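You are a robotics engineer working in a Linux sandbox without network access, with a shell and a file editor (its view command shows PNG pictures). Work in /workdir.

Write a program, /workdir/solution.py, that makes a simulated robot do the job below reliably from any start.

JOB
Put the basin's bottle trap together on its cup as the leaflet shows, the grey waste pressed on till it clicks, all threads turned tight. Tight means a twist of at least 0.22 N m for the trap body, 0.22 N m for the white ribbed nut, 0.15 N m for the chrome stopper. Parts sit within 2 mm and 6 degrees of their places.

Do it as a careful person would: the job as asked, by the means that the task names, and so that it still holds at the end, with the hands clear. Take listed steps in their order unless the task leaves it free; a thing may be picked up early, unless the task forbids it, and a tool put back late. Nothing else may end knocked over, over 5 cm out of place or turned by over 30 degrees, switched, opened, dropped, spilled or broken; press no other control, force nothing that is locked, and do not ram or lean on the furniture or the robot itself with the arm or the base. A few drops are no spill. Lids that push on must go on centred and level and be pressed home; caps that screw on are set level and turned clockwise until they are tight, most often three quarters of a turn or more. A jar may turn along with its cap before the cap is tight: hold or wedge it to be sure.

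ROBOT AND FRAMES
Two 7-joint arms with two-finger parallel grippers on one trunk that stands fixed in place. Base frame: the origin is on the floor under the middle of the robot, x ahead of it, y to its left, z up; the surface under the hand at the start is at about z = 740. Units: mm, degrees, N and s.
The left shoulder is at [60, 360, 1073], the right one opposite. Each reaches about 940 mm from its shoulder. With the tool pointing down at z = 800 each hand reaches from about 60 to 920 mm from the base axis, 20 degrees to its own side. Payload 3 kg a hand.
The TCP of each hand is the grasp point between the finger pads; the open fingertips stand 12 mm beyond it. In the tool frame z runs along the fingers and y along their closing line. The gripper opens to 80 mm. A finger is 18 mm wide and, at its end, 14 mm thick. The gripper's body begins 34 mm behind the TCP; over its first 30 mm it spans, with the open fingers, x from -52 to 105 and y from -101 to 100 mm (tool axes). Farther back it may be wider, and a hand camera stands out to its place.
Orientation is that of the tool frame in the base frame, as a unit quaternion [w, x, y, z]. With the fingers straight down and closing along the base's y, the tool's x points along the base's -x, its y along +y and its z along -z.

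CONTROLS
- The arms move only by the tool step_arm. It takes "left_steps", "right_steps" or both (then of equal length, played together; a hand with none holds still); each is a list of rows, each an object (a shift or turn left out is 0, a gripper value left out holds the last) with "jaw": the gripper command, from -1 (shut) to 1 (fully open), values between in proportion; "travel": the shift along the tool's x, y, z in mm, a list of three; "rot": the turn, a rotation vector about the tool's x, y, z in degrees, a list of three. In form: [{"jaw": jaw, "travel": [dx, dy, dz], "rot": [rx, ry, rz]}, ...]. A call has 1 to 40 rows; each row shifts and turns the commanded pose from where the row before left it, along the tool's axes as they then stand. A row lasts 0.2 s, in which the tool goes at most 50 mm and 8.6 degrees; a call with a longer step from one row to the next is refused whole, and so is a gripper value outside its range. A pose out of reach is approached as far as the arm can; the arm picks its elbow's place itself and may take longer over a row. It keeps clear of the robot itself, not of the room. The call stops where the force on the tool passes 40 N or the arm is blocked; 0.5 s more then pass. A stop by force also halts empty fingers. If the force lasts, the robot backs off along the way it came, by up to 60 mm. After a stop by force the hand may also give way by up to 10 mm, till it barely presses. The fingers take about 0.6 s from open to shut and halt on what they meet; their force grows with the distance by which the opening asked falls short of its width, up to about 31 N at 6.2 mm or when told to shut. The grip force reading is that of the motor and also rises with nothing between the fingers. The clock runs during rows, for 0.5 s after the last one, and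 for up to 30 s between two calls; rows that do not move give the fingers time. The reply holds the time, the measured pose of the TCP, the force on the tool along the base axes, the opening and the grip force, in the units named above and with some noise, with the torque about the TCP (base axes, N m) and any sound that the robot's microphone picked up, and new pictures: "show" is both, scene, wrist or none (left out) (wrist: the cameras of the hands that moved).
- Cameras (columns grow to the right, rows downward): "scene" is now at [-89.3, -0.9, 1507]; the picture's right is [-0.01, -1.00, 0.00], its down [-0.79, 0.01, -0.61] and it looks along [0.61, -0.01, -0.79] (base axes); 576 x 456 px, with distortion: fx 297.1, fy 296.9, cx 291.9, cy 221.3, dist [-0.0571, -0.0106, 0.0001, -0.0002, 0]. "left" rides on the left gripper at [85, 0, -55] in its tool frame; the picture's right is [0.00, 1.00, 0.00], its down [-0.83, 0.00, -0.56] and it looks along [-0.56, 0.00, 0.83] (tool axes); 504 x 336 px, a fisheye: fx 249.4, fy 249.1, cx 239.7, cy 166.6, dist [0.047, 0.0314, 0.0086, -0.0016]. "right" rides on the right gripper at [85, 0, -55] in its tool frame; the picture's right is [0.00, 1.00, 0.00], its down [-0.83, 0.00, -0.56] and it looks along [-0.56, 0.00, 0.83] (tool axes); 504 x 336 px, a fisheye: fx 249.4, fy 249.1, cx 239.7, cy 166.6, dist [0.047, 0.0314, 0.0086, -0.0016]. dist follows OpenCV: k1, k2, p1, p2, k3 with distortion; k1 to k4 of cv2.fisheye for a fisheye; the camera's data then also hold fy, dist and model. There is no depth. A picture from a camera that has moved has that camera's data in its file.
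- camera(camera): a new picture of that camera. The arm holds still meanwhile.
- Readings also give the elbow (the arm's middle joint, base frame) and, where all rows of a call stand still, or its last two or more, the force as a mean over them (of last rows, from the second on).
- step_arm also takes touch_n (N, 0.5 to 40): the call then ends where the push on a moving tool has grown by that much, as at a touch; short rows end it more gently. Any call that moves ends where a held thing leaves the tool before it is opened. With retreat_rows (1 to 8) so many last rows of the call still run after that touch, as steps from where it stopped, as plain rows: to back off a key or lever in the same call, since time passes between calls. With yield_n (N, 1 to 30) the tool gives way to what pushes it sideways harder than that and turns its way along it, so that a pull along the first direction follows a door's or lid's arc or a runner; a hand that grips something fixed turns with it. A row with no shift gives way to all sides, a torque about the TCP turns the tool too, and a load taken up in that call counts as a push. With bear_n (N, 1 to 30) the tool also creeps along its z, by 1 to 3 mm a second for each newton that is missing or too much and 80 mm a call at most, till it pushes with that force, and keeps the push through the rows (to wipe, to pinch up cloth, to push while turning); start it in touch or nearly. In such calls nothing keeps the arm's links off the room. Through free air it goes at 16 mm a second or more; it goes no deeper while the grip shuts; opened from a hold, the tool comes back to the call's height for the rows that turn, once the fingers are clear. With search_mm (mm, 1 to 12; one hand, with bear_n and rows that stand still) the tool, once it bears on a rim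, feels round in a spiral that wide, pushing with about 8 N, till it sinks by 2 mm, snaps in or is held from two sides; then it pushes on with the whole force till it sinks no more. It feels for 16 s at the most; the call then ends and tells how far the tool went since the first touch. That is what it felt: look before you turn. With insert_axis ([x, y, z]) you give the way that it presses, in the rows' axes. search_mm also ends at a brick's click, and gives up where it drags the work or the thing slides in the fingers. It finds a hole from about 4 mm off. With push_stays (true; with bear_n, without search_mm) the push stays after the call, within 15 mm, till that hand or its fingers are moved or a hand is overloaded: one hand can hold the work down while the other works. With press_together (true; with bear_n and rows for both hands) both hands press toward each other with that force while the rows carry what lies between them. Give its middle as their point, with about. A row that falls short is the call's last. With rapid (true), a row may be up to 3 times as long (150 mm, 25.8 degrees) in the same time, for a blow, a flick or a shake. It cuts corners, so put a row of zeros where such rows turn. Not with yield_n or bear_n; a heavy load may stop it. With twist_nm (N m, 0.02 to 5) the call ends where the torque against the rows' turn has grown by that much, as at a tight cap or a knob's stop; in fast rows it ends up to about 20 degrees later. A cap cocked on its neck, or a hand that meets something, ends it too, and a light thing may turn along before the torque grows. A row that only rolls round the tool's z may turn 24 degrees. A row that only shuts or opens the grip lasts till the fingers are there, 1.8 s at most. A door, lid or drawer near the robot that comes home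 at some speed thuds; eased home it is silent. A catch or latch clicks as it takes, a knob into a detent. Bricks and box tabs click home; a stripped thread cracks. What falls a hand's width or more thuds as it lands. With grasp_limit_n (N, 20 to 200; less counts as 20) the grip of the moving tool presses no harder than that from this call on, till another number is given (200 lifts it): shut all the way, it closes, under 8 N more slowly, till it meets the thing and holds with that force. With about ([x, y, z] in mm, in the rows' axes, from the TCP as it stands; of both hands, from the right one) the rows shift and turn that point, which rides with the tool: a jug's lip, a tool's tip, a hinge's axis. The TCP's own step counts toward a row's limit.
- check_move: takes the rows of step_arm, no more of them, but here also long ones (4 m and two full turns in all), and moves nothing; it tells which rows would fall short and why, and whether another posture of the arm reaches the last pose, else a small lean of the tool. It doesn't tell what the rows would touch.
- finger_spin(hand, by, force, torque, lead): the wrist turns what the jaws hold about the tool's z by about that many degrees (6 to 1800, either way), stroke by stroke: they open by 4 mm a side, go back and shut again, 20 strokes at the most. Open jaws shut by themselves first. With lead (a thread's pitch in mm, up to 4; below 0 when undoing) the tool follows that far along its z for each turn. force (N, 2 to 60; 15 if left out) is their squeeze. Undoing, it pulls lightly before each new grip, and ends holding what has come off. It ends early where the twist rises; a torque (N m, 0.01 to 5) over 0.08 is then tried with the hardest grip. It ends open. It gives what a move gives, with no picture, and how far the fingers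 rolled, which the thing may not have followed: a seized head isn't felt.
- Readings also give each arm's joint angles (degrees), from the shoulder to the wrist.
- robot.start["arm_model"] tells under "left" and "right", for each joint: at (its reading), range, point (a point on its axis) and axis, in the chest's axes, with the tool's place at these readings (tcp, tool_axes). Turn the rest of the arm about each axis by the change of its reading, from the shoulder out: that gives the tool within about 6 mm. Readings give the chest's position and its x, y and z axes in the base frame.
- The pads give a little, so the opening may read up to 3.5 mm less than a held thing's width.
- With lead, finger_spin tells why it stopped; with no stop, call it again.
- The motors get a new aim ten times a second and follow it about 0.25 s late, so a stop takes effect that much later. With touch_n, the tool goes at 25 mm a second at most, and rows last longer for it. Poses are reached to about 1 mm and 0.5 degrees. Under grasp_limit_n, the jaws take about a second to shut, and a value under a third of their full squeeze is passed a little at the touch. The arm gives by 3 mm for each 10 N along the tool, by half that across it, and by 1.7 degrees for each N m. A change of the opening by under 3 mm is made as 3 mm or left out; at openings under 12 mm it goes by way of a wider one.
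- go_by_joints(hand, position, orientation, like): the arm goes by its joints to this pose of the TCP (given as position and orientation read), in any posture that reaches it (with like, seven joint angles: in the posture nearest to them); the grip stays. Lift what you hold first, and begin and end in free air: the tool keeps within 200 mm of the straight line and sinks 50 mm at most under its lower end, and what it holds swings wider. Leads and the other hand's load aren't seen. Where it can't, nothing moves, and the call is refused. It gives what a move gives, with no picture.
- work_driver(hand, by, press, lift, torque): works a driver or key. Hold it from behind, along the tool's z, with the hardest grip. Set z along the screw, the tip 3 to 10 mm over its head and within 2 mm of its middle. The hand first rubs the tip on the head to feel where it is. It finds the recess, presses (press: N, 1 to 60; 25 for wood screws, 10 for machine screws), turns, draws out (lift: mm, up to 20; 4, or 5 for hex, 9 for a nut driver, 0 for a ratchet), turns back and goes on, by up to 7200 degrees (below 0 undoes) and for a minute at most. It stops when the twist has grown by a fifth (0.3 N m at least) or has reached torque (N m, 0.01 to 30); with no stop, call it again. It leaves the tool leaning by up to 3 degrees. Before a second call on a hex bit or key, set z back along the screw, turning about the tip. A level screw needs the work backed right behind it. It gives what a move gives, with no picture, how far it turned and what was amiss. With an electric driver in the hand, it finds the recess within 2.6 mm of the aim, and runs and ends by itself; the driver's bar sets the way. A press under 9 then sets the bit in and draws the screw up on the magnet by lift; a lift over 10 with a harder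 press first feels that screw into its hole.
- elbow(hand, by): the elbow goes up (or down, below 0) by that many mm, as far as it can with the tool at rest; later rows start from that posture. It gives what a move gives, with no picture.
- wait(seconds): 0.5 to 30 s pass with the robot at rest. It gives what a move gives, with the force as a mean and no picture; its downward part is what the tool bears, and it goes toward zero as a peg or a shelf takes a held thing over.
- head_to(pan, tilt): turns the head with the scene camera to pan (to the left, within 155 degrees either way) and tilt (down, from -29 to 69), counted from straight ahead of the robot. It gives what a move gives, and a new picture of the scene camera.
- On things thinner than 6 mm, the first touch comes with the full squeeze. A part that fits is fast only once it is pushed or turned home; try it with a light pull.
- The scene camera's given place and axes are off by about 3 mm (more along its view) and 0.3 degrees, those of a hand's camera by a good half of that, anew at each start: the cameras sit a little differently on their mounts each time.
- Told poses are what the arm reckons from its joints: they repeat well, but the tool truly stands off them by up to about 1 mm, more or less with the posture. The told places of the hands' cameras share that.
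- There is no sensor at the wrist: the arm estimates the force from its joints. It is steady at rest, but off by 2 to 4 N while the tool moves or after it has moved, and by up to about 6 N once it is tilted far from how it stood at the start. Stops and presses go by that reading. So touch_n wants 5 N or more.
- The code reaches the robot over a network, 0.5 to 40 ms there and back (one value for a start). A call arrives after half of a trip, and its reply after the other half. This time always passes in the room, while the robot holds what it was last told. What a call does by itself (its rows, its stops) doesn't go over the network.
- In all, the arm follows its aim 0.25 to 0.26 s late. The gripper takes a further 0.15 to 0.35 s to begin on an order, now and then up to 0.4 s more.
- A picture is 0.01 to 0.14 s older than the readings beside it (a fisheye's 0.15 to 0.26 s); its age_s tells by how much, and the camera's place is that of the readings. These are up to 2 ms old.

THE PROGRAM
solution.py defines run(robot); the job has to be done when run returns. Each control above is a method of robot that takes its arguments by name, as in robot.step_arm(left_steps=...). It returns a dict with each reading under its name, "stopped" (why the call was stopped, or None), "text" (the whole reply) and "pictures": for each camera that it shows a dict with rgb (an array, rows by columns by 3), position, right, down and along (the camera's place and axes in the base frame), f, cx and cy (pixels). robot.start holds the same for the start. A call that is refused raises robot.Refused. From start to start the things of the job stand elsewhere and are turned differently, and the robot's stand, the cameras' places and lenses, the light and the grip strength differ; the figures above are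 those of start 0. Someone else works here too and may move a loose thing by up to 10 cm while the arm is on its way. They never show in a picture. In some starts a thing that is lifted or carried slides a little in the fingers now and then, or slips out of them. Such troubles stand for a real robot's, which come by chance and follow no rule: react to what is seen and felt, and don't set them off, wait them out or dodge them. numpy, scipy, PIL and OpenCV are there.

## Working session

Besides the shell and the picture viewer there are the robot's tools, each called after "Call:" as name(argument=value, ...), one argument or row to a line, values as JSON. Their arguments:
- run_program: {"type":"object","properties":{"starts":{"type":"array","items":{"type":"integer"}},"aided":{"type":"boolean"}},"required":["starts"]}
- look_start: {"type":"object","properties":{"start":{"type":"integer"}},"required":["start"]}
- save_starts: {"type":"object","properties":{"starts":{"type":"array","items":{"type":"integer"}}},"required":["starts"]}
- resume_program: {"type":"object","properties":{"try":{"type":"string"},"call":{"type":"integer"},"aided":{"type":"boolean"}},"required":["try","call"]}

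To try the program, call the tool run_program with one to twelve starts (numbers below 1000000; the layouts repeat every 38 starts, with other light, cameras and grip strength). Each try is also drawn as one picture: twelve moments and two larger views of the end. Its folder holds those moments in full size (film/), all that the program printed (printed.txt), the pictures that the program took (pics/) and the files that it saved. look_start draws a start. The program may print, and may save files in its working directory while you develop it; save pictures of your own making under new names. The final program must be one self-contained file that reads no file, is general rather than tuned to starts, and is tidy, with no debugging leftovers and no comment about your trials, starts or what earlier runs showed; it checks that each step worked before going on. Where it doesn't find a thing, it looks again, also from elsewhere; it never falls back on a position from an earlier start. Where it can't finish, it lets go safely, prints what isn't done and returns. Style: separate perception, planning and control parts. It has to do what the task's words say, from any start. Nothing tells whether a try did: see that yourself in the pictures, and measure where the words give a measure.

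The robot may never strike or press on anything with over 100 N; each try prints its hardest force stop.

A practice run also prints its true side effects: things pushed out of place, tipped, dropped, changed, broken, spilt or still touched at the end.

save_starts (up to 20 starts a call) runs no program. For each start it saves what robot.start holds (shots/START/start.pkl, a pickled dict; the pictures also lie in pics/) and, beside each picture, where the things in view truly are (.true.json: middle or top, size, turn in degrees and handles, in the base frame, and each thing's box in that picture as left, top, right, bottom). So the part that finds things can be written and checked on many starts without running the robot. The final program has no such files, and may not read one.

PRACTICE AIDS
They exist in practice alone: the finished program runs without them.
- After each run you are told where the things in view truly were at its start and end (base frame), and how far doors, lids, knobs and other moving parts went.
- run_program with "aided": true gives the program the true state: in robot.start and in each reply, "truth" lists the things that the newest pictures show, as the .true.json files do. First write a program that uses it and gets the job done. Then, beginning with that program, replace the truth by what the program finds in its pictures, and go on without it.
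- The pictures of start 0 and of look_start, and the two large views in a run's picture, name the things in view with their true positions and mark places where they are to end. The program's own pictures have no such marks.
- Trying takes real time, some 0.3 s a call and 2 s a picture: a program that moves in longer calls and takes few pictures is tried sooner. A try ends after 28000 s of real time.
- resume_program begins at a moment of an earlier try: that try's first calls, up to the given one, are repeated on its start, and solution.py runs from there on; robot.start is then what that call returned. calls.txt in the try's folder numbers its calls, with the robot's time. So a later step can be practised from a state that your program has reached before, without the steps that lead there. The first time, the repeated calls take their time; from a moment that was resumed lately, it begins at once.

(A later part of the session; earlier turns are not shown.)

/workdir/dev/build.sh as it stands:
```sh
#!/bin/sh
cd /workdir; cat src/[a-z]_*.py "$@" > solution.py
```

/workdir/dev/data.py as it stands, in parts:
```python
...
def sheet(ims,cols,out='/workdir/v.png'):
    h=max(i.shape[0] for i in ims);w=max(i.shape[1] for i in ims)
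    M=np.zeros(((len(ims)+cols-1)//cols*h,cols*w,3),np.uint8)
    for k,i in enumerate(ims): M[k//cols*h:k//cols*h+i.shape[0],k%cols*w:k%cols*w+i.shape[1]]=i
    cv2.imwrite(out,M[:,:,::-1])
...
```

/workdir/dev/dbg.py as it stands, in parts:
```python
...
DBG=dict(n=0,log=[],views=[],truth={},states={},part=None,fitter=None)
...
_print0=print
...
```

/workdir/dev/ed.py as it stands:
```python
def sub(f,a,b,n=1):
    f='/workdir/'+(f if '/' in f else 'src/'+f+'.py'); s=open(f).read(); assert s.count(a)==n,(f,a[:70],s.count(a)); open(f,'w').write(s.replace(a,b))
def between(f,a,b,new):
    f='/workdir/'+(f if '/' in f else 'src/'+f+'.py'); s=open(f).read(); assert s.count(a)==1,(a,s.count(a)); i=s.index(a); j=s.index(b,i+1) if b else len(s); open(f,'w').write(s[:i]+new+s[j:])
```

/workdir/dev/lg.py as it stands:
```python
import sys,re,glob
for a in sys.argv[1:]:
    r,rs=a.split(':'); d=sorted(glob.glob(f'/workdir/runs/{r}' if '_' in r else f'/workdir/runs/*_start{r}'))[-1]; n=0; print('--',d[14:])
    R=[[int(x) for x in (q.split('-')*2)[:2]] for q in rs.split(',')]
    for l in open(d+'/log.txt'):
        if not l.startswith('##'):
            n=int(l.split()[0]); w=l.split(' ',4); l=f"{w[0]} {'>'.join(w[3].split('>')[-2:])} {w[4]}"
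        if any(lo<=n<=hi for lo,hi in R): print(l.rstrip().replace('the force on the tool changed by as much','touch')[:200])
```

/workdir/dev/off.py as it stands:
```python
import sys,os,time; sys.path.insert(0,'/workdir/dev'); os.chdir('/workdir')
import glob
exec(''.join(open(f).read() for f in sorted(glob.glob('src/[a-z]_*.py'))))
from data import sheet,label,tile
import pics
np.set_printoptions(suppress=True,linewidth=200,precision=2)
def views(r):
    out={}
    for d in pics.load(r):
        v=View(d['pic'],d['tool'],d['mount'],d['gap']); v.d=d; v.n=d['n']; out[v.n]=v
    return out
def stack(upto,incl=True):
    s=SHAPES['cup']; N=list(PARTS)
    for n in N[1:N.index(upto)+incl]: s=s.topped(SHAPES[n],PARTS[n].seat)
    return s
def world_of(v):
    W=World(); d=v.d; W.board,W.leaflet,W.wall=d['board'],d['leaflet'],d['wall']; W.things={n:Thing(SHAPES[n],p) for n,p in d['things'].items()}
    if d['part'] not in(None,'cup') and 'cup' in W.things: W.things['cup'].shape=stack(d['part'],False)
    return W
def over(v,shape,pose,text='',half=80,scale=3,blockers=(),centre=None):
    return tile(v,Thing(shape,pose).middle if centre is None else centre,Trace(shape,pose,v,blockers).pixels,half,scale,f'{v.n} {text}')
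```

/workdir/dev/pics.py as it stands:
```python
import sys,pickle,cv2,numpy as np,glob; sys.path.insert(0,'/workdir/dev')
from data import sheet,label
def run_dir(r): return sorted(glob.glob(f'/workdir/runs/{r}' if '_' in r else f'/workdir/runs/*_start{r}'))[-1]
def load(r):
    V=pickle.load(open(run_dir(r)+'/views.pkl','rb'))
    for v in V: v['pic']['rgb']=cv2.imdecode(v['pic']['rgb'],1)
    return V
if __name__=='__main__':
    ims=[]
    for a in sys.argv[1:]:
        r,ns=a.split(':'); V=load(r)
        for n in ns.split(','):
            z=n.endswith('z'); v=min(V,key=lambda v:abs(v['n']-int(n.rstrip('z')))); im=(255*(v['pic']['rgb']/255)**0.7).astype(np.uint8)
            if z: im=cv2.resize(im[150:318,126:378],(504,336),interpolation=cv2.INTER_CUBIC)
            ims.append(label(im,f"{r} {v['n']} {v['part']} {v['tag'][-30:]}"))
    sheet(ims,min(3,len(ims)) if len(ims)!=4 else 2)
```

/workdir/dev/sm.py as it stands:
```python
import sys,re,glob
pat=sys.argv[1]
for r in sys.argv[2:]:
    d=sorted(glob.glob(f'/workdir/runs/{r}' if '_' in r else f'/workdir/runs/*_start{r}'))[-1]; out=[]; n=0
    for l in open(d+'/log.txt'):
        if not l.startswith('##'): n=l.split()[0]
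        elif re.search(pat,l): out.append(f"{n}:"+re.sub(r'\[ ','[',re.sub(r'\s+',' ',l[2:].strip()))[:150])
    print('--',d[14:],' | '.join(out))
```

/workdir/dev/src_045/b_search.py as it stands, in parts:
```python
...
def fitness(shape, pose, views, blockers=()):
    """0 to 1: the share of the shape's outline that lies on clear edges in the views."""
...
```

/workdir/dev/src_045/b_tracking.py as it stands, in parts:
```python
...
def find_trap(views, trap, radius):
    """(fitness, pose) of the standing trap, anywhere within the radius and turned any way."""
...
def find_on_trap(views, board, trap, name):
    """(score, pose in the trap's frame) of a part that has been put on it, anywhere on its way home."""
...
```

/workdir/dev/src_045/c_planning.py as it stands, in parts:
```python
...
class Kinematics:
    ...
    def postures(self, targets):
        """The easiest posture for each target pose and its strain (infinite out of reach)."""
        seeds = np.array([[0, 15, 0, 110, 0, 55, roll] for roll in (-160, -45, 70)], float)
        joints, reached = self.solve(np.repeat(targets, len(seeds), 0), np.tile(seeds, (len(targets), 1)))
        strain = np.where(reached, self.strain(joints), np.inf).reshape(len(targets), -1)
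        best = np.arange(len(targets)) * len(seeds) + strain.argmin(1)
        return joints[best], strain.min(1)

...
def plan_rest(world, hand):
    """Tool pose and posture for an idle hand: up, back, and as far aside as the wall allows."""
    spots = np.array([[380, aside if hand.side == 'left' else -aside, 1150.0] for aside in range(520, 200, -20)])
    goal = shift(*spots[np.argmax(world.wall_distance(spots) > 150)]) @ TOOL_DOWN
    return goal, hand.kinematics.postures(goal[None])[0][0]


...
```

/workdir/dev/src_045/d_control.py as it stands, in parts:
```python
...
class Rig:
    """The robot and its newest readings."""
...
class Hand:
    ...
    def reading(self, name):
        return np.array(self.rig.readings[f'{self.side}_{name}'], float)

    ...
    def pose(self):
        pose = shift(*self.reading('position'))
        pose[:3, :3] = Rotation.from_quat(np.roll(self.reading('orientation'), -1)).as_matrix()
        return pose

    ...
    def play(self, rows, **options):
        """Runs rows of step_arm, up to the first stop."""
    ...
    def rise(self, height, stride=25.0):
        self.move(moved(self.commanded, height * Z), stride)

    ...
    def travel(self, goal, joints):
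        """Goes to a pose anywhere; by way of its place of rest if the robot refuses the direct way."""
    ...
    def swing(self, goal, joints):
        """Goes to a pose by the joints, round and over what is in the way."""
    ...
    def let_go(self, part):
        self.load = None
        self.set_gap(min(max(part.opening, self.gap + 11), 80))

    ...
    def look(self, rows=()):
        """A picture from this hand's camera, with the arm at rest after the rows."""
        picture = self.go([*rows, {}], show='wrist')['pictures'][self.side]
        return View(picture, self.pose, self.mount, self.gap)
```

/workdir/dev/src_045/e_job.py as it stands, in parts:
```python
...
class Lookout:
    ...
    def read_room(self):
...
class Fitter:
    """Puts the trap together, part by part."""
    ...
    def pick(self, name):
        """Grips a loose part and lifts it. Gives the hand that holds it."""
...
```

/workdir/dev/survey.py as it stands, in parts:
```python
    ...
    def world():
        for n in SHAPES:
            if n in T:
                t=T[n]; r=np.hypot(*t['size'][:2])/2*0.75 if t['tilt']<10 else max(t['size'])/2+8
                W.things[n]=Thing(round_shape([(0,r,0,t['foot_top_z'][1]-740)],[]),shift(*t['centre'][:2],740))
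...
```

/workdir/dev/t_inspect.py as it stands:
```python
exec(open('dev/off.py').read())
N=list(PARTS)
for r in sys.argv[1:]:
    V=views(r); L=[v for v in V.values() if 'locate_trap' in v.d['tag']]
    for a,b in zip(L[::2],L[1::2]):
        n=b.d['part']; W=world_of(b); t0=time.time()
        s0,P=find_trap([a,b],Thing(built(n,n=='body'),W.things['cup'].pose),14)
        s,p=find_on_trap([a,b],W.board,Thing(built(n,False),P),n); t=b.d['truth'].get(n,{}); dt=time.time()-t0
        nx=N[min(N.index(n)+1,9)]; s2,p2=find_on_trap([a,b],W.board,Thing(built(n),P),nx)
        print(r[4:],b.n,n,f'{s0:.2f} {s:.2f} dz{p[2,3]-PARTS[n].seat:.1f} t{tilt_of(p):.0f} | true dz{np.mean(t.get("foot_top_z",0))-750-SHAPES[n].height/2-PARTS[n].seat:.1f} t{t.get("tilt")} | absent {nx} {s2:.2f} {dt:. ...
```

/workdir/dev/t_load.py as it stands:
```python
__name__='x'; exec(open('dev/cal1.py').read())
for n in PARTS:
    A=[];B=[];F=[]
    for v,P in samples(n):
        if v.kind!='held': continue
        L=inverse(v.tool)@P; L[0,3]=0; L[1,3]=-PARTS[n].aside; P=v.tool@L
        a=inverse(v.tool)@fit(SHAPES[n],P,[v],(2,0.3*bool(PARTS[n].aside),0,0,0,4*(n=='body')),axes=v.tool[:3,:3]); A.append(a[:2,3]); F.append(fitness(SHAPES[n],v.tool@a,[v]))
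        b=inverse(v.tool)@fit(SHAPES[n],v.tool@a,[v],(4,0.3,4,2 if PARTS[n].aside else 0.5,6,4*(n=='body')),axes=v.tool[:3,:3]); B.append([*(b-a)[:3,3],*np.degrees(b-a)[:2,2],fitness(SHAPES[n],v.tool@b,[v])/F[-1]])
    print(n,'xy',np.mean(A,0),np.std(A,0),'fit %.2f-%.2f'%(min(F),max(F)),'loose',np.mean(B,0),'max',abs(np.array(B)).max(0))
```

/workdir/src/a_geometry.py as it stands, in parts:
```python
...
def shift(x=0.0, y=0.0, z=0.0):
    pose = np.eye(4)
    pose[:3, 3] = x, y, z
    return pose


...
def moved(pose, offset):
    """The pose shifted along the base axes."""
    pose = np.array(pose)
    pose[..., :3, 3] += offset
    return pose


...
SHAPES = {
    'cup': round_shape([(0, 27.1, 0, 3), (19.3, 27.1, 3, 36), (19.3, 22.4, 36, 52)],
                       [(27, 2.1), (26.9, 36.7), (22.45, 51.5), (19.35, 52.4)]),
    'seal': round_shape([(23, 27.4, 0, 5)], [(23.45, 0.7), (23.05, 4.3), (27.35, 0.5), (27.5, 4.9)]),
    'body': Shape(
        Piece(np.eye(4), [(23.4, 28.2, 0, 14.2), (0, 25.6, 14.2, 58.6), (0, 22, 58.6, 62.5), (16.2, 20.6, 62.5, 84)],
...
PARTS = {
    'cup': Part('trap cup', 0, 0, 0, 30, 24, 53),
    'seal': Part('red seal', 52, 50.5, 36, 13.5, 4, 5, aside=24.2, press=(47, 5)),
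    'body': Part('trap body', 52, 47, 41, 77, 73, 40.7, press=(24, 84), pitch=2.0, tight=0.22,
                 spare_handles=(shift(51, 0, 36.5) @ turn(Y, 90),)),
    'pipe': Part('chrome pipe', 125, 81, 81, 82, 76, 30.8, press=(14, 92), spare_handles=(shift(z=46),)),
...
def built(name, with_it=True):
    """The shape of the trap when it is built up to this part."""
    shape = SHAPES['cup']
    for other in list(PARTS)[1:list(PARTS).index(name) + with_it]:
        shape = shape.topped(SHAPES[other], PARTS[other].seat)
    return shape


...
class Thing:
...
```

View /workdir/v.png

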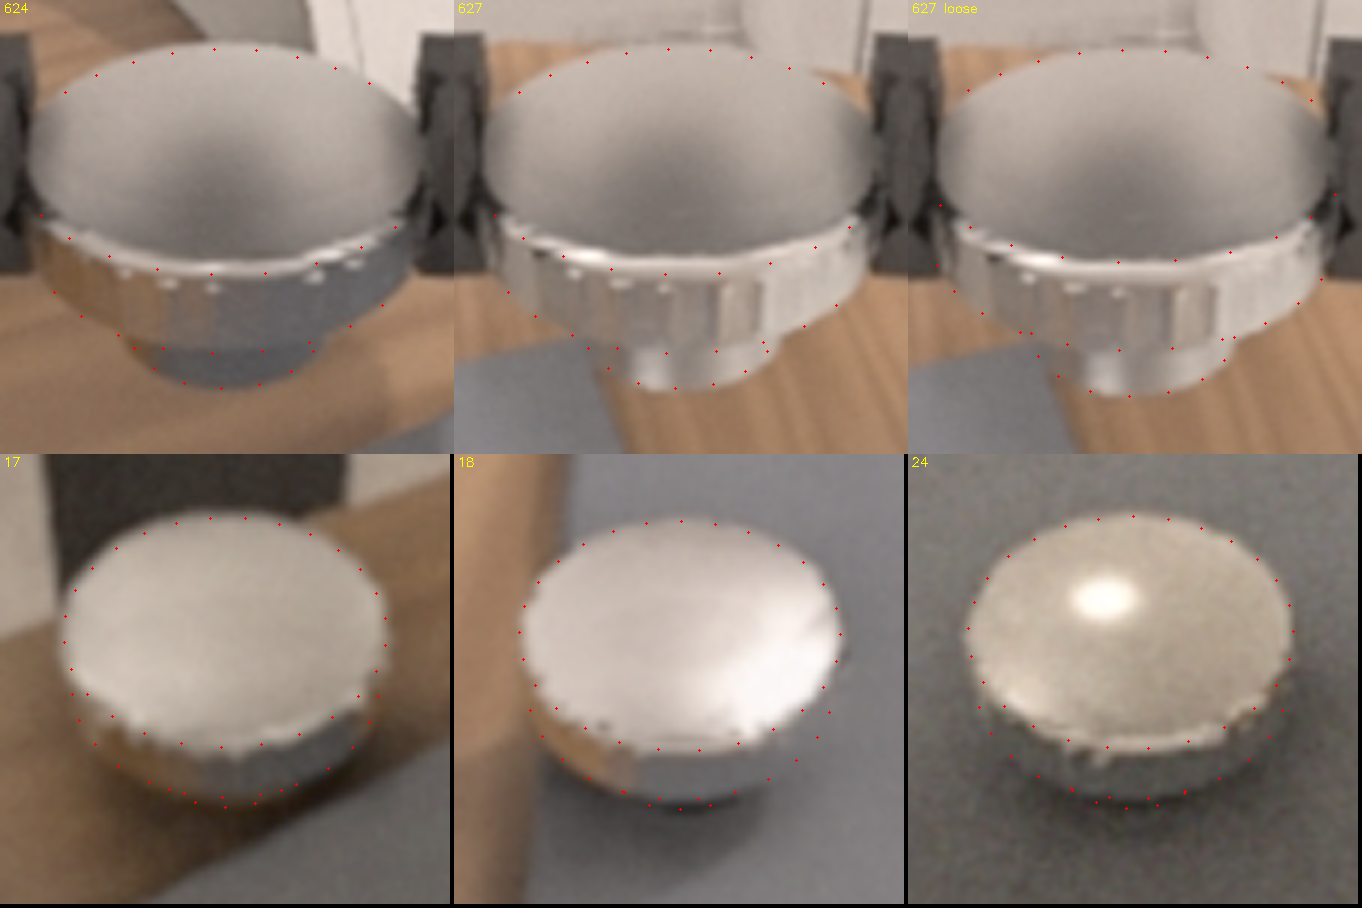

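```bash
cd /workdir && export OMP_NUM_THREADS=1 OPENBLAS_NUM_THREADS=1 && PYTHONPATH=dev python - <<'E'
from ed import sub,between
sub('a_geometry',"(0, 18.1, 12.5, 21), (0, 8, 21, 24)]","(0, 18.1, 12.5, 22), (0, 8, 22, 24)]")
sub('a_geometry',"(17.9, 12.4), (18.1, 21)]","(17.9, 12.4), (18.15, 20.8), (17.6, 22)]")
sub('a_geometry',"(27.3, 11.7), (4.3, 12.4)","(27.15, 12), (4.3, 12.2)")
E
python dev/cal2.py stopper; python dev/t_load.py | tail -2; python dev/t_inspect.py 045_start12 045_start18 045_start7 045_start19
```

```text
stopper (9.85,0.2)->(9.19,-0.41) c0.90 n10; (17.9,12.4)->(17.80,12.36) c0.73 n65; (18.15,20.8)->(18.10,21.17) c0.94 n155; (17.6,22.0)->(18.02,21.39) c0.94 n154;
   held [ 0.49  0.12 21.97] [0.04 0.01 0.02] dz 0.31
strainer xy [1.46 0.  ] [0.01 0.  ] fit 0.62-0.74 loose [ 0.48  0.04 -0.36 -0.25  0.35  1.07] max [0.54 0.05 0.44 0.29 0.39 1.07]
stopper xy [0.33 0.  ] [0.05 0.  ] fit 0.55-0.69 loose [ 0.57  0.05 -0.24 -0.51 -0.02  1.05] max [0.94 0.09 0.38 0.88 0.05 1.07]
start12 42 cup 0.68 0.58 dz-0.9 t2 | true dz0.0 t0 | absent seal 0.08 0.3s
start12 71 seal 0.58 0.77 dz14.3 t0 | true dz14.5 t0 | absent body 0.16 0.5s
start12 82 seal 0.66 0.77 dz10.6 t1 | true dz11.0 t0 | absent body 0.18 0.4s
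start12 93 seal 0.70 0.50 dz-1.4 t5 | true dz0.0 t0 | absent body 0.18 0.4s
start12 109 seal 0.68 0.61 dz-0.3 t1 | true dz0.0 t0 | absent body 0.21 0.4s
start12 123 seal 0.74 0.51 dz-0.7 t7 | true dz0.0 t0 | absent body 0.18 0.4s
start12 143 seal 0.66 0.64 dz-1.3 t6 | true dz0.0 t0 | absent body 0.22 0.4s
start12 157 seal 0.66 0.53 dz-1.2 t9 | true dz0.0 t0 | absent body 0.19 0.5s
start12 171 seal 0.67 0.62 dz-1.4 t6 | true dz0.0 t0 | absent body 0.24 0.5s
start12 177 seal 0.68 0.63 dz-1.1 t3 | true dz0.0 t0 | absent body 0.21 0.5s
start12 195 seal 0.72 0.53 dz-0.7 t8 | true dz0.0 t0 | absent body 0.18 0.5s
start12 209 seal 0.68 0.64 dz-0.9 t2 | true dz0.0 t0 | absent body 0.19 0.5s
start12 223 seal 0.70 0.49 dz-1.1 t16 | true dz0.0 t0 | absent body 0.18 0.4s
start12 233 seal 0.69 0.47 dz-1.5 t9 | true dz0.0 t0 | absent body 0.19 0.4s
start12 251 seal 0.65 0.63 dz-1.0 t2 | true dz0.0 t0 | absent body 0.22 0.5s
start12 265 seal 0.66 0.47 dz-0.7 t14 | true dz0.0 t0 | absent body 0.20 0.5s
start12 271 seal 0.68 0.52 dz-2.1 t7 | true dz0.0 t0 | absent body 0.16 0.5s
start12 285 seal 0.70 0.64 dz-0.4 t1 | true dz0.0 t0 | absent body 0.20 0.4s
start12 299 seal 0.70 0.47 dz0.1 t2 | true dz0.0 t0 | absent body 0.24 0.4s
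start12 347 body 0.42 0.75 dz3.6 t0 | true dz4.5 t0 | absent pipe 0.27 0.6s
start12 382 body 0.62 0.74 dz-0.8 t0 | true dz0.0 t0 | absent pipe 0.23 0.6s
start12 411 body 0.60 0.72 dz-0.8 t0 | true dz0.0 t0 | absent pipe 0.22 0.7s
start12 434 pipe 0.52 0.76 dz-0.6 t0 | true dz0.0 t0 | absent washer 0.09 0.8s
start12 447 pipe 0.52 0.73 dz-0.3 t1 | true dz0.0 t0 | absent washer 0.07 0.7s
start12 488 washer 0.53 0.07 dz-1.3 t33 | true dz-125.0 t0 | absent nut 0.23 1.2s
start12 516 washer 0.58 0.68 dz-0.1 t1 | true dz0.0 t0 | absent nut 0.30 1.2s
start12 526 washer 0.59 0.70 dz0.1 t1 | true dz0.0 t0 | absent nut 0.29 1.2s
start12 565 nut 0.53 0.64 dz3.2 t0 | true dz4.0 t0 | absent waste 0.25 0.9s
start12 602 nut 0.50 0.60 dz-1.4 t1 | true dz0.0 t0 | absent waste 0.24 0.9s
start12 616 nut 0.49 0.66 dz-1.2 t0 | true dz0.0 t0 | absent waste 0.24 1.0s
start12 636 nut 0.49 0.59 dz-1.3 t0 | true dz0.0 t0 | absent waste 0.26 1.0s
start12 654 nut 0.51 0.65 dz-1.4 t0 | true dz0.0 t0 | absent waste 0.23 1.0s
start12 666 nut 0.49 0.60 dz-1.2 t0 | true dz0.0 t0 | absent waste 0.27 1.0s
start12 680 nut 0.53 0.64 dz-1.0 t0 | true dz0.0 t0 | absent waste 0.23 1.0s
start12 698 nut 0.44 0.57 dz-1.5 t0 | true dz0.0 t0 | absent waste 0.25 1.0s
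start12 729 nut 0.46 0.68 dz-1.3 t0 | true dz0.0 t0 | absent waste 0.24 0.9s
start12 756 waste 0.45 0.68 dz-0.5 t0 | true dz0.0 t0 | absent gasket 0.17 0.9s
start12 773 waste 0.44 0.68 dz-0.5 t0 | true dz0.0 t0 | absent gasket 0.16 0.9s
start12 791 gasket 0.54 0.20 dz3.2 t28 | true dz71.5 t17 | absent strainer 0.34 1.1s
start12 857 gasket 0.59 0.17 dz-0.6 t2 | true dz-194.0 t0 | absent strainer 0.28 1.2s
start12 869 gasket 0.57 0.16 dz-1.0 t1 | true dz-194.0 t0 | absent strainer 0.28 1.1s
start18 42 cup 0.66 0.69 dz-0.6 t0 | true dz0.0 t0 | absent seal 0.09 0.3s
start18 76 seal 0.63 0.79 dz14.4 t1 | true dz14.5 t1 | absent body 0.19 0.4s
start18 87 seal 0.72 0.73 dz11.0 t0 | true dz11.0 t0 | absent body 0.19 0.4s
start18 98 seal 0.75 0.60 dz-1.1 t6 | true dz0.0 t0 | absent body 0.16 0.4s
start18 108 seal 0.74 0.61 dz-1.5 t6 | true dz0.0 t0 | absent body 0.16 0.4s
start18 120 seal 0.74 0.61 dz-1.3 t6 | true dz0.0 t0 | absent body 0.15 0.4s
start18 130 seal 0.70 0.57 dz-1.4 t13 | true dz0.0 t0 | absent body 0.13 0.4s
start18 179 body 0.39 0.70 dz4.2 t0 | true dz5.0 t0 | absent pipe 0.23 0.6s
start18 220 body 0.59 0.68 dz-0.5 t0 | true dz0.0 t0 | absent pipe 0.20 0.6s
start18 256 body 0.70 0.72 dz-0.4 t0 | true dz0.0 t0 | absent pipe 0.24 0.6s
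start18 287 pipe 0.38 0.64 dz-0.6 t2 | true dz0.0 t0 | absent washer 0.07 0.6s
start18 299 pipe 0.38 0.63 dz-0.6 t2 | true dz0.0 t0 | absent washer 0.07 0.6s
start18 342 washer 0.44 0.63 dz0.8 t1 | true dz0.0 t0 | absent nut 0.27 1.0s
start18 352 washer 0.44 0.59 dz0.6 t1 | true dz0.0 t0 | absent nut 0.29 1.0s
start18 390 nut 0.37 0.44 dz5.3 t1 | true dz6.0 t0 | absent waste 0.16 0.8s
start18 434 nut 0.37 0.49 dz-0.7 t1 | true dz0.0 t0 | absent waste 0.16 0.8s
start18 466 nut 0.38 0.46 dz-1.1 t0 | true dz0.0 t0 | absent waste 0.16 0.8s
start18 508 waste 0.34 0.54 dz0.2 t0 | true dz0.0 t0 | absent gasket 0.15 0.8s
start18 520 waste 0.45 0.63 dz-0.3 t0 | true dz0.0 t0 | absent gasket 0.13 0.8s
start18 553 gasket 0.45 0.66 dz-0.1 t0 | true dz0.5 t0 | absent strainer 0.24 1.0s
start18 565 gasket 0.55 0.71 dz-0.2 t1 | true dz0.0 t0 | absent strainer 0.26 1.0s
start18 599 strainer 0.47 0.66 dz0.2 t0 | true dz0.0 t0 | absent stopper 0.26 1.0s
start18 611 strainer 0.46 0.71 dz0.3 t0 | true dz0.0 t0 | absent stopper 0.26 1.0s
start18 644 stopper 0.26 0.36 dz14.2 t1 | true dz55.0 t14 | absent stopper 0.38 1.0s
start18 650 stopper 0.29 0.35 dz14.4 t1 | true dz54.5 t14 | absent stopper 0.36 1.2s
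start18 659 stopper 0.09 0.21 dz8.6 t8 | true dz64.5 t27 | absent stopper 0.23 1.2s
start18 663 stopper 0.08 0.17 dz10.8 t3 | true dz135.5 t27 | absent stopper 0.18 1.1s
start18 667 stopper 0.08 0.23 dz14.2 t6 | true dz65.0 t27 | absent stopper 0.25 1.2s
start18 672 stopper 0.09 0.14 dz5.7 t3 | true dz-204.5 t171 | absent stopper 0.16 1.2s
start18 676 stopper 0.10 0.13 dz11.1 t1 | true dz-204.5 t171 | absent stopper 0.13 1.1s
start18 680 stopper 0.19 0.22 dz10.2 t6 | true dz-204.5 t171 | absent stopper 0.25 1.0s
start7 43 cup 0.66 0.69 dz-0.6 t1 | true dz0.0 t0 | absent seal 0.07 0.3s
start7 69 seal 0.60 0.70 dz14.8 t1 | true dz15.0 t0 | absent body 0.14 0.5s
start7 84 seal 0.67 0.66 dz11.0 t1 | true dz11.0 t0 | absent body 0.14 0.4s
start7 95 seal 0.69 0.63 dz-1.4 t7 | true dz0.0 t0 | absent body 0.18 0.4s
start7 105 seal 0.65 0.54 dz-1.9 t7 | true dz0.0 t0 | absent body 0.14 0.4s
start7 115 seal 0.69 0.62 dz-1.5 t8 | true dz0.0 t0 | absent body 0.10 0.4s
start7 125 seal 0.64 0.62 dz-1.0 t1 | true dz0.0 t0 | absent body 0.17 0.4s
start7 151 body 0.35 0.18 dz5.8 t1 | true dz-41.0 t0 | absent pipe 0.00 0.6s
start7 190 body 0.37 0.69 dz4.1 t0 | true dz5.0 t0 | absent pipe 0.24 0.6s
start7 229 body 0.57 0.69 dz0.2 t0 | true dz0.0 t0 | absent pipe 0.16 0.6s
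start7 267 body 0.64 0.71 dz-0.3 t0 | true dz0.0 t0 | absent pipe 0.23 0.6s
start7 297 pipe 0.58 0.76 dz-0.2 t1 | true dz0.0 t0 | absent washer 0.11 0.7s
start7 307 pipe 0.57 0.77 dz-0.3 t1 | true dz0.0 t0 | absent washer 0.10 0.7s
start7 344 washer 0.65 0.74 dz0.3 t2 | true dz0.0 t0 | absent nut 0.24 1.1s
start7 356 washer 0.63 0.75 dz0.2 t2 | true dz0.0 t0 | absent nut 0.24 1.1s
start7 396 nut 0.48 0.55 dz5.0 t1 | true dz6.0 t0 | absent waste 0.18 0.9s
start7 442 nut 0.55 0.54 dz-0.7 t0 | true dz0.0 t0 | absent waste 0.18 0.9s
start7 488 nut 0.49 0.57 dz-0.8 t0 | true dz0.0 t0 | absent waste 0.18 1.0s
start19 40 cup 0.77 0.80 dz-0.2 t0 | true dz0.0 t0 | absent seal 0.09 0.3s
start19 68 seal 0.65 0.40 dz4.8 t35 | true dz10.0 t29 | absent body 0.12 0.4s
start19 131 seal 0.61 0.39 dz6.3 t30 | true dz10.0 t29 | absent body 0.18 0.4s
start19 189 seal 0.61 0.38 dz6.3 t34 | true dz10.0 t29 | absent body 0.16 0.5s
```

```bash
cd /workdir && export OMP_NUM_THREADS=1 OPENBLAS_NUM_THREADS=1 && cat > /tmp/a.py <<'E'
exec(open('dev/off.py').read())
ims=[]
for r,n in (('18',130),('19',68),('18',390)):
    V=views(r); L=[v for v in V.values() if v.n<=n][-2:]; W=world_of(L[1]); name=L[1].d['part']
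    s0,P=find_trap(L,Thing(built(name,False),W.things['cup'].pose),14); T=Thing(built(name,False),P)
    s,p=find_on_trap(L,W.board,T,name)
    for v in L: ims.append(over(v,SHAPES[name],P@p,f'{s:.2f}',half=64,scale=3,blockers=[T]))
    lv=P@shift(z=PARTS[name].seat); ims.append(over(L[1],SHAPES[name],lv,f'{fitness(SHAPES[name],lv,L,[T]):.2f}',half=64,scale=3,blockers=[T]))
sheet(ims,3)
E
python /tmp/a.py
```

```text
(no output)
```

View /workdir/v.png

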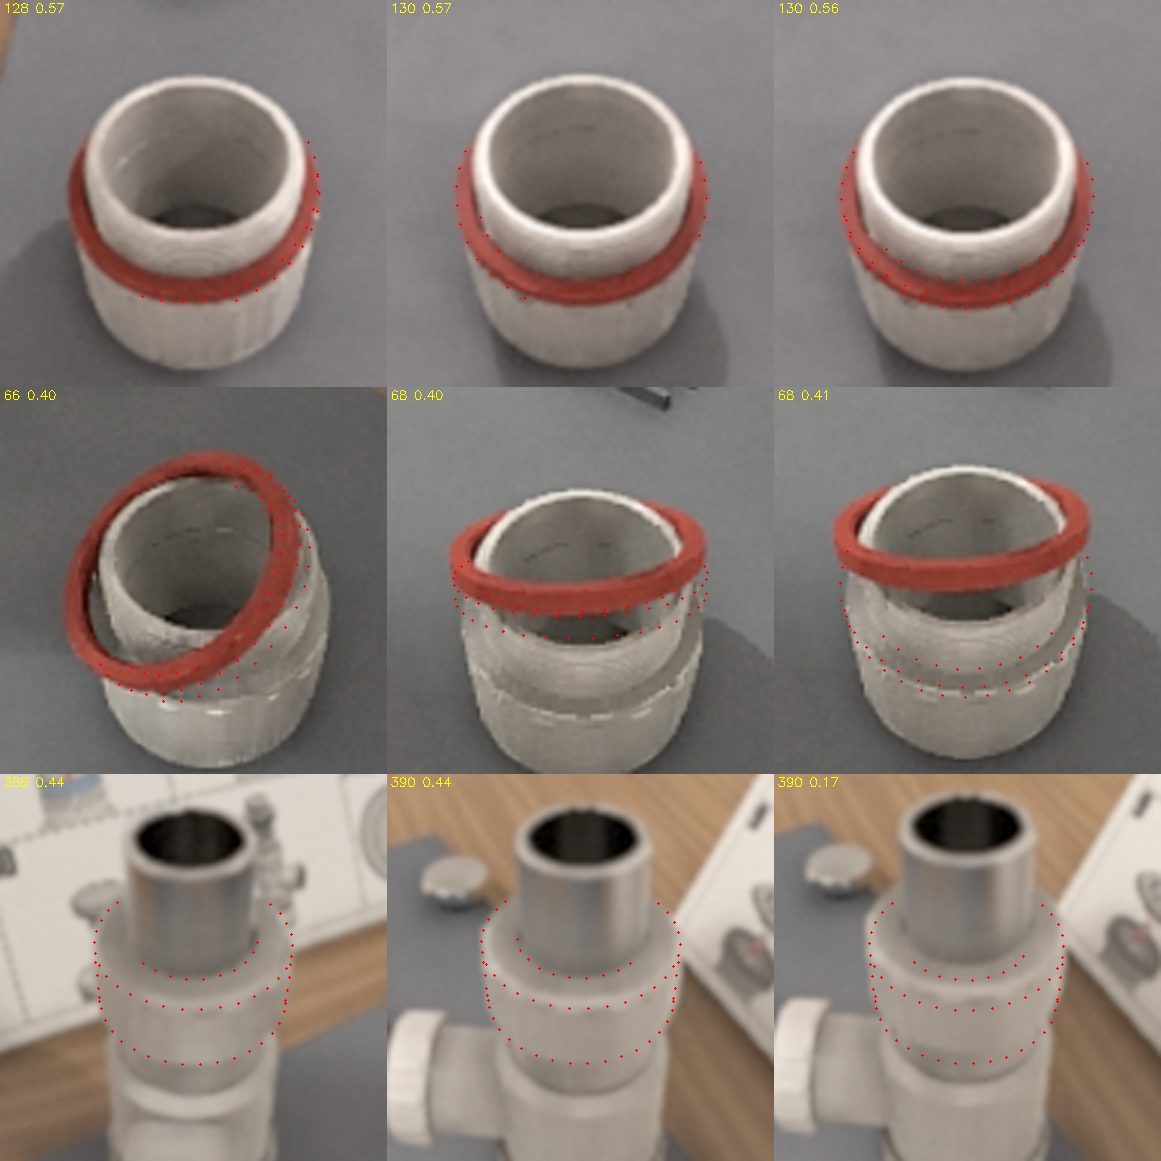

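```bash
cd /workdir && python dev/lg.py 12:783-791 18:532-548 | cut -c1-175; python dev/sm.py "hold " 0 7 12 18 31
```

```text
-- 045_start12
783 pick>move l [663.2 -85.4 805.1] F[1.8 1.8 1.3] Tz-0.18 g68.2/0 q-72
784 pick>feel l [662.9 -85.7 770.1] F[-1.3 0.4 1.3] Tz-0.14 g68.2/0 q-72
785 grip>set_gap l [662.8 -85.2 770.2] F[-0.6 -1.6 1.8] Tz-0.12 g31.9/0 q-72 STOP the held thing left the tool; the comman
## While fitting the black gasket: the fingers shut to 32 mm on the black gasket.
786 free_hand>set_gap l [662.9 -85.2 770.1] F[-0.2 -1.4 1.4] Tz-0.14 g44.3/2 q-72
787 free_hand>feel l [662.5 -85.5 824.7] F[0.9 1.5 0.4] Tz-0.18 g44.3/1 q-72
## BEGIN gasket cpu 90
788 travel>swing l [592.2 191.8 1017.7] F[1.6 1.0 -1.3] Tz-0.18 g44.3/2 q-116
789 look_at>look l [592.3 191.3 1017.6] F[1.5 1.1 -1.1] Tz-0.18 g44.3/2 q-116 |gasket [591, 189] z[995, 1022] t17 y-93 |cup [565, 144] z[750, 802] t0 y43
790 travel>swing l [611.5 116.5 1017.0] F[0.5 0.6 0.4] Tz-0.17 g44.3/1 q-183
791 look_at>look l [611.6 116.9 1017.3] F[1.1 0.5 0.3] Tz-0.21 g44.3/2 q-183 |gasket [609, 119] z[995, 1022] t17 y178 |cup [565, 144] z[750, 802] t0 y43
## find_trap 0.54 at[564.7 143.9] d[ 0.2 -0.9] yaw 66
##    inspect gasket 0.22 [-1.  -0.4  6.2] 33.0
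-- 045_start18
532 pick>look r [675.4 -233.2 825.1] F[0.3 0.0 0.3] Tz0.04 g68.0/0 q-9 |gasket [677, -233] z[758, 764] t0 y-90 |cup [694, 68] z[750, 802] t0 y115
533 pick>move r [676.5 -233.0 805.7] F[-1.5 1.2 1.1] Tz0.07 g68.0/0 q-9
534 pick>feel r [676.3 -233.3 770.9] F[-0.6 0.6 1.8] Tz0.18 g68.0/0 q-8
535 grip>set_gap r [676.3 -233.4 771.1] F[-0.7 0.6 2.1] Tz0.15 g33.8/6 q-8
536 pick>look r [675.6 -233.2 825.4] F[-1.8 0.5 -0.6] Tz-0.02 g33.8/6 q-9 |gasket [676, -233] z[812, 819] t0 y-91 |cup [694, 68] z[750, 802] t0 y115
537 travel>swing r [683.9 103.4 1061.9] F[0.7 1.7 2.4] Tz-0.03 g33.8/6 q-47
538 swing>move r [697.2 112.5 985.1] F[0.0 -1.0 0.0] Tz0.03 g33.8/6 q-47
539 take_aim>look r [697.3 112.6 985.4] F[0.0 -0.9 0.4] Tz0.04 g33.8/6 q-47 |gasket [697, 114] z[972, 979] t1 y-28 |cup [694, 68] z[750, 802] t0 y115
## find_top 0.57 at[693.5  67.5] d[ 0.6 -0.5]
540 take_aim>move r [693.2 68.4 985.8] F[-0.9 1.4 -0.3] Tz0.18 g33.8/6 q-49
541 align>move r [690.3 71.6 964.6] F[0.4 0.9 0.7] Tz0.12 g39.6/25 q-49
542 bring_over>align r [693.4 67.7 954.7] F[-1.0 0.3 0.7] Tz0.04 g54.1/31 q-49
##    aligned 0 [-0.08  0.2 ] [0. 0.]
543 lower>look r [693.4 67.7 954.8] F[-1.1 0.2 0.7] Tz0.05 g54.1/31 q-49 |gasket [693, 69] z[941, 948] t0 y-28 |cup [694, 68] z[750, 802] t0 y115
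## find_load d[-0.6 -0.  -0. ] at[-0.5 -0.  12.7] lean 0.0 fit 0.41
544 align>move r [690.9 71.1 963.3] F[0.6 -0.2 -0.1] Tz0.02 g54.1/31 q-49
545 bring_over>align r [693.5 67.0 953.6] F[0.5 1.1 1.0] Tz-0.04 g54.1/31 q-49
##    aligned 0 [0.1  0.09] [0. 0.]
546 press>feel r [693.7 66.9 949.2] F[0.8 0.8 1.7] Tz-0.03 g54.1/31 q-49 STOP touch
##    landed gasket -1.5 [ 0.3 -0. ]
547 press>feel r [693.9 67.1 947.4] F[0.8 -0.5 3.2] Tz0.06 g54.1/31 q-49 STOP touch
##    pushed gasket 0.7
548 let_go>set_gap r [693.9 67.1 947.4] F[0.8 -0.4 2.6] Tz0.05 g68.1/0 q-49
-- 045_start0 190:hold 30 45 0.1 [-1. -3. 70.] [0.26 0.97 -0. ]
-- 045_start7 238:hold 55 45 0.9 [-2. -2. 63.] [0.7 0.7 -0.12]
-- 045_start12 387:hold -10 45 0.3 [1. -3. 70.] [-0.45 0.88 -0.12] | 607:hold -80 45 0.8 [-3. -1. 70.] [0.95 0.31 -0. ] | 645:hold -61 45 0.1 [-3. -0. 95.] [0.99 0.1 -0. ] | 671:hold -61 45 0.1 [-3. -0. 95.] [0.99 0.1 -0. ] | 703:hold 48 45 0.0 [-1. -3. 111.] [0.35 0.91 -0.24]
-- 045_start18 225:hold 50 70 0.4 [-2. -2. 88.] [0.58 0.8 -0.12] | 439:hold -49 45 2.2 [0. 3. 95.] [-0.1 -0.99 -0.12]
-- 045_start31 181:hold 53 45 0.3 [-2. -2. 63.] [0.62 0.77 -0.12]
```

```bash
cd /workdir && python dev/pics.py 18:536,539 12:789,791; grep -l gasket dev/e*.py; grep -h -i "gasket" dev/e2[0-5].py dev/e1[5-9].py | cut -c1-220 | head -20
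```

```text
dev/e17.py
dev/e18.py
dev/e19.py
dev/e2.py
dev/e20.py
dev/e21.py
dev/e22.py
dev/e23.py
    b.by(h,[-4,0,0],step=1); f('near','gasket','waste'); b.snap(h,'near')
    b.by(h,[0,0,-12],step=1,touch_n=5); f('touch','gasket','waste'); b.snap(h,'touch')
    b.jaw(h,66); b.sync(h); f('open','gasket'); b.by(h,[0,0,60]); b.snap(h,'open'); b.tr('gasket','waste')
    b.jaw(h,72); b.sync(h); b.by(h,[0,0,60]); f('off','strainer','gasket','waste'); b.snap(h,'off')
    b.by(h,[-4,0,0],step=1); f('near','gasket','waste'); b.snap(h,'near')
    b.by(h,[0,0,-12],step=1,touch_n=5); f('touch','gasket','waste'); b.snap(h,'touch')
    for F in (5,10,15,20): b.raw(h,[{}]*8,bear_n=F); f('bear','gasket','waste')
    b.raw(h,[{}]*8,bear_n=1); b.jaw(h,66); b.sync(h); f('open','gasket'); b.by(h,[0,0,30]); b.snap(h,'open'); b.tr('gasket','waste')
    b.jaw(h,72); b.sync(h); b.by(h,[0,0,60]); f('off','strainer','gasket','waste'); b.snap(h,'off')
    b.raw(h,[{}]*8,bear_n=1); f('rel'); b.jaw(h,50); f('open'); b.sync(h); b.by(h,[0,0,80]); f('off'); b.tr('cup','seal','body','pipe','nut','waste','gasket','strainer','stopper')
        b.move(h,p+[0,0,765],R,step=25); b.jaw(h,g,2); b.by(h,[0,0,20],step=5); b.snap(h,'g%d'%g); print(g,b.last[h+'_finger_gap'],b.last[h+'_grip_force']); b.tr('gasket')
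        if b.c("gasket")[2]>780: break
    b.move(h,p+[0,0,990],step=15); b.snap(h,'lift'); b.tr('gasket')
    b.move(h,cup+[0,0,240],step=20); b.move(h,cup+[0,0,202],step=6); f('near','gasket','waste'); b.snap(h,'near')
        b.by(h,[0,0,-3],step=1,free=False); f('d','gasket')
    b.jaw(h,66); f('open','gasket'); b.by(h,[0,0,30]); b.snap(h,'open')
    b.by(h,[0,0,-20],step=2,touch_n=6); f('touch','gasket')
    for F in (10,20): b.raw(h,[{}]*8,bear_n=F); f('tamp','gasket')
    b.raw(h,[{}]*8,bear_n=1); b.by(h,[0,0,60]); f('open','gasket','waste')
    b.raw(h,[{}]*8,bear_n=1); b.jaw(h,72); b.sync(h); b.by(h,[0,0,60]); f('off','strainer','gasket','waste'); b.snap(h,'off')
```

View /workdir/v.png

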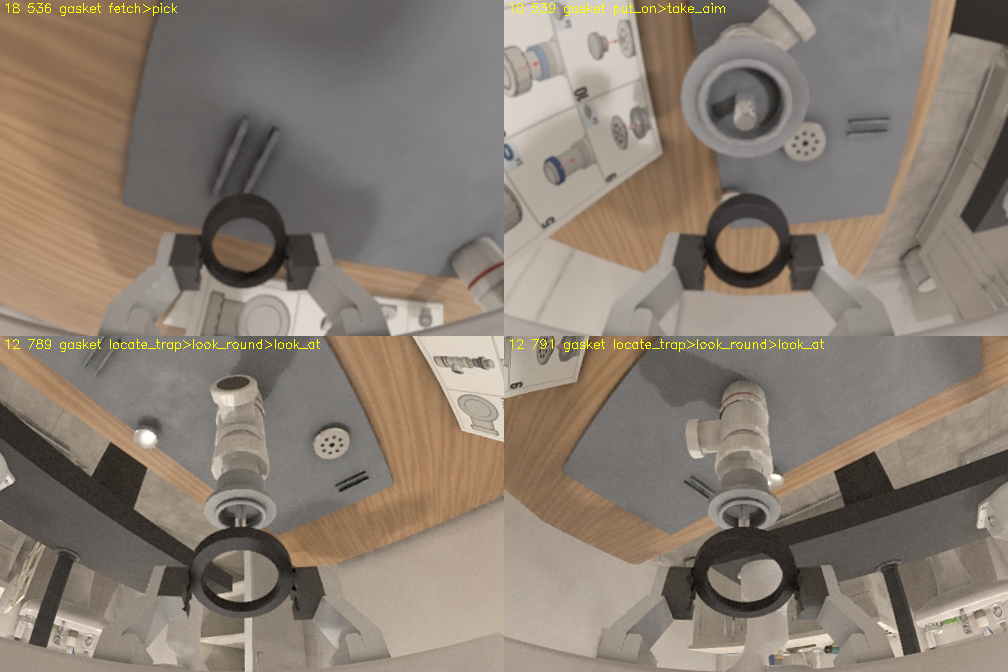

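```bash
cd /workdir && cat > dev/x2.py <<'E'
def T(n):
    t=DBG['truth'].get(n); return f"{[int(v) for v in t['foot_top_z']]} t{t['tilt']}" if t else ''
def _run0(robot):
    F=Fitter(Rig(robot)); F.lookout.read_room(); DBG['part']='gasket'
    for mode in ('steps','rows','limit'):
        out=[]
        def take_hold(hand,part):
            def rec(r): out.append(f"{hand.gap}/{hand.reading('grip_force')}{'!' if r['stopped'] else ''}")
            if mode=='steps':
                for g in (56,52,48,44,40,36): rec(hand.play([{'jaw':g/40-1}]))
            elif mode=='rows': rec(hand.play([{'jaw':g/40-1} for g in (56,52,48,44,40)]))
            else: rec(hand.play([{'jaw':40/40-1}],grasp_limit_n=20))
            rec(hand.play([{}]*3))
        F.take_hold=take_hold; F.check_load=lambda *a:None
        h=F.pick('gasket'); a=T('gasket'); h.swing(*plan_rest(F.world,h)); h.look()
        _print0(mode,*out,'| up',a,'| swung',T('gasket'),h.pose[2,3].round(),h.gap,h.reading('grip_force'))
        h.travel(moved(DBG['views'][-2]['tool'],0*Z),h.kinematics.postures(DBG['views'][-2]['tool'][None])[0][0]); h.rise(-45,8); h.rise(-9.5,2)
        F.world.things['gasket']=Thing(SHAPES['gasket'],h.pose@h.load.pose); h.let_go(PARTS['gasket']); h.rise(55)
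E
sh dev/build.sh dev/dbg.py dev/x2.py
```

```text
(no output)
```

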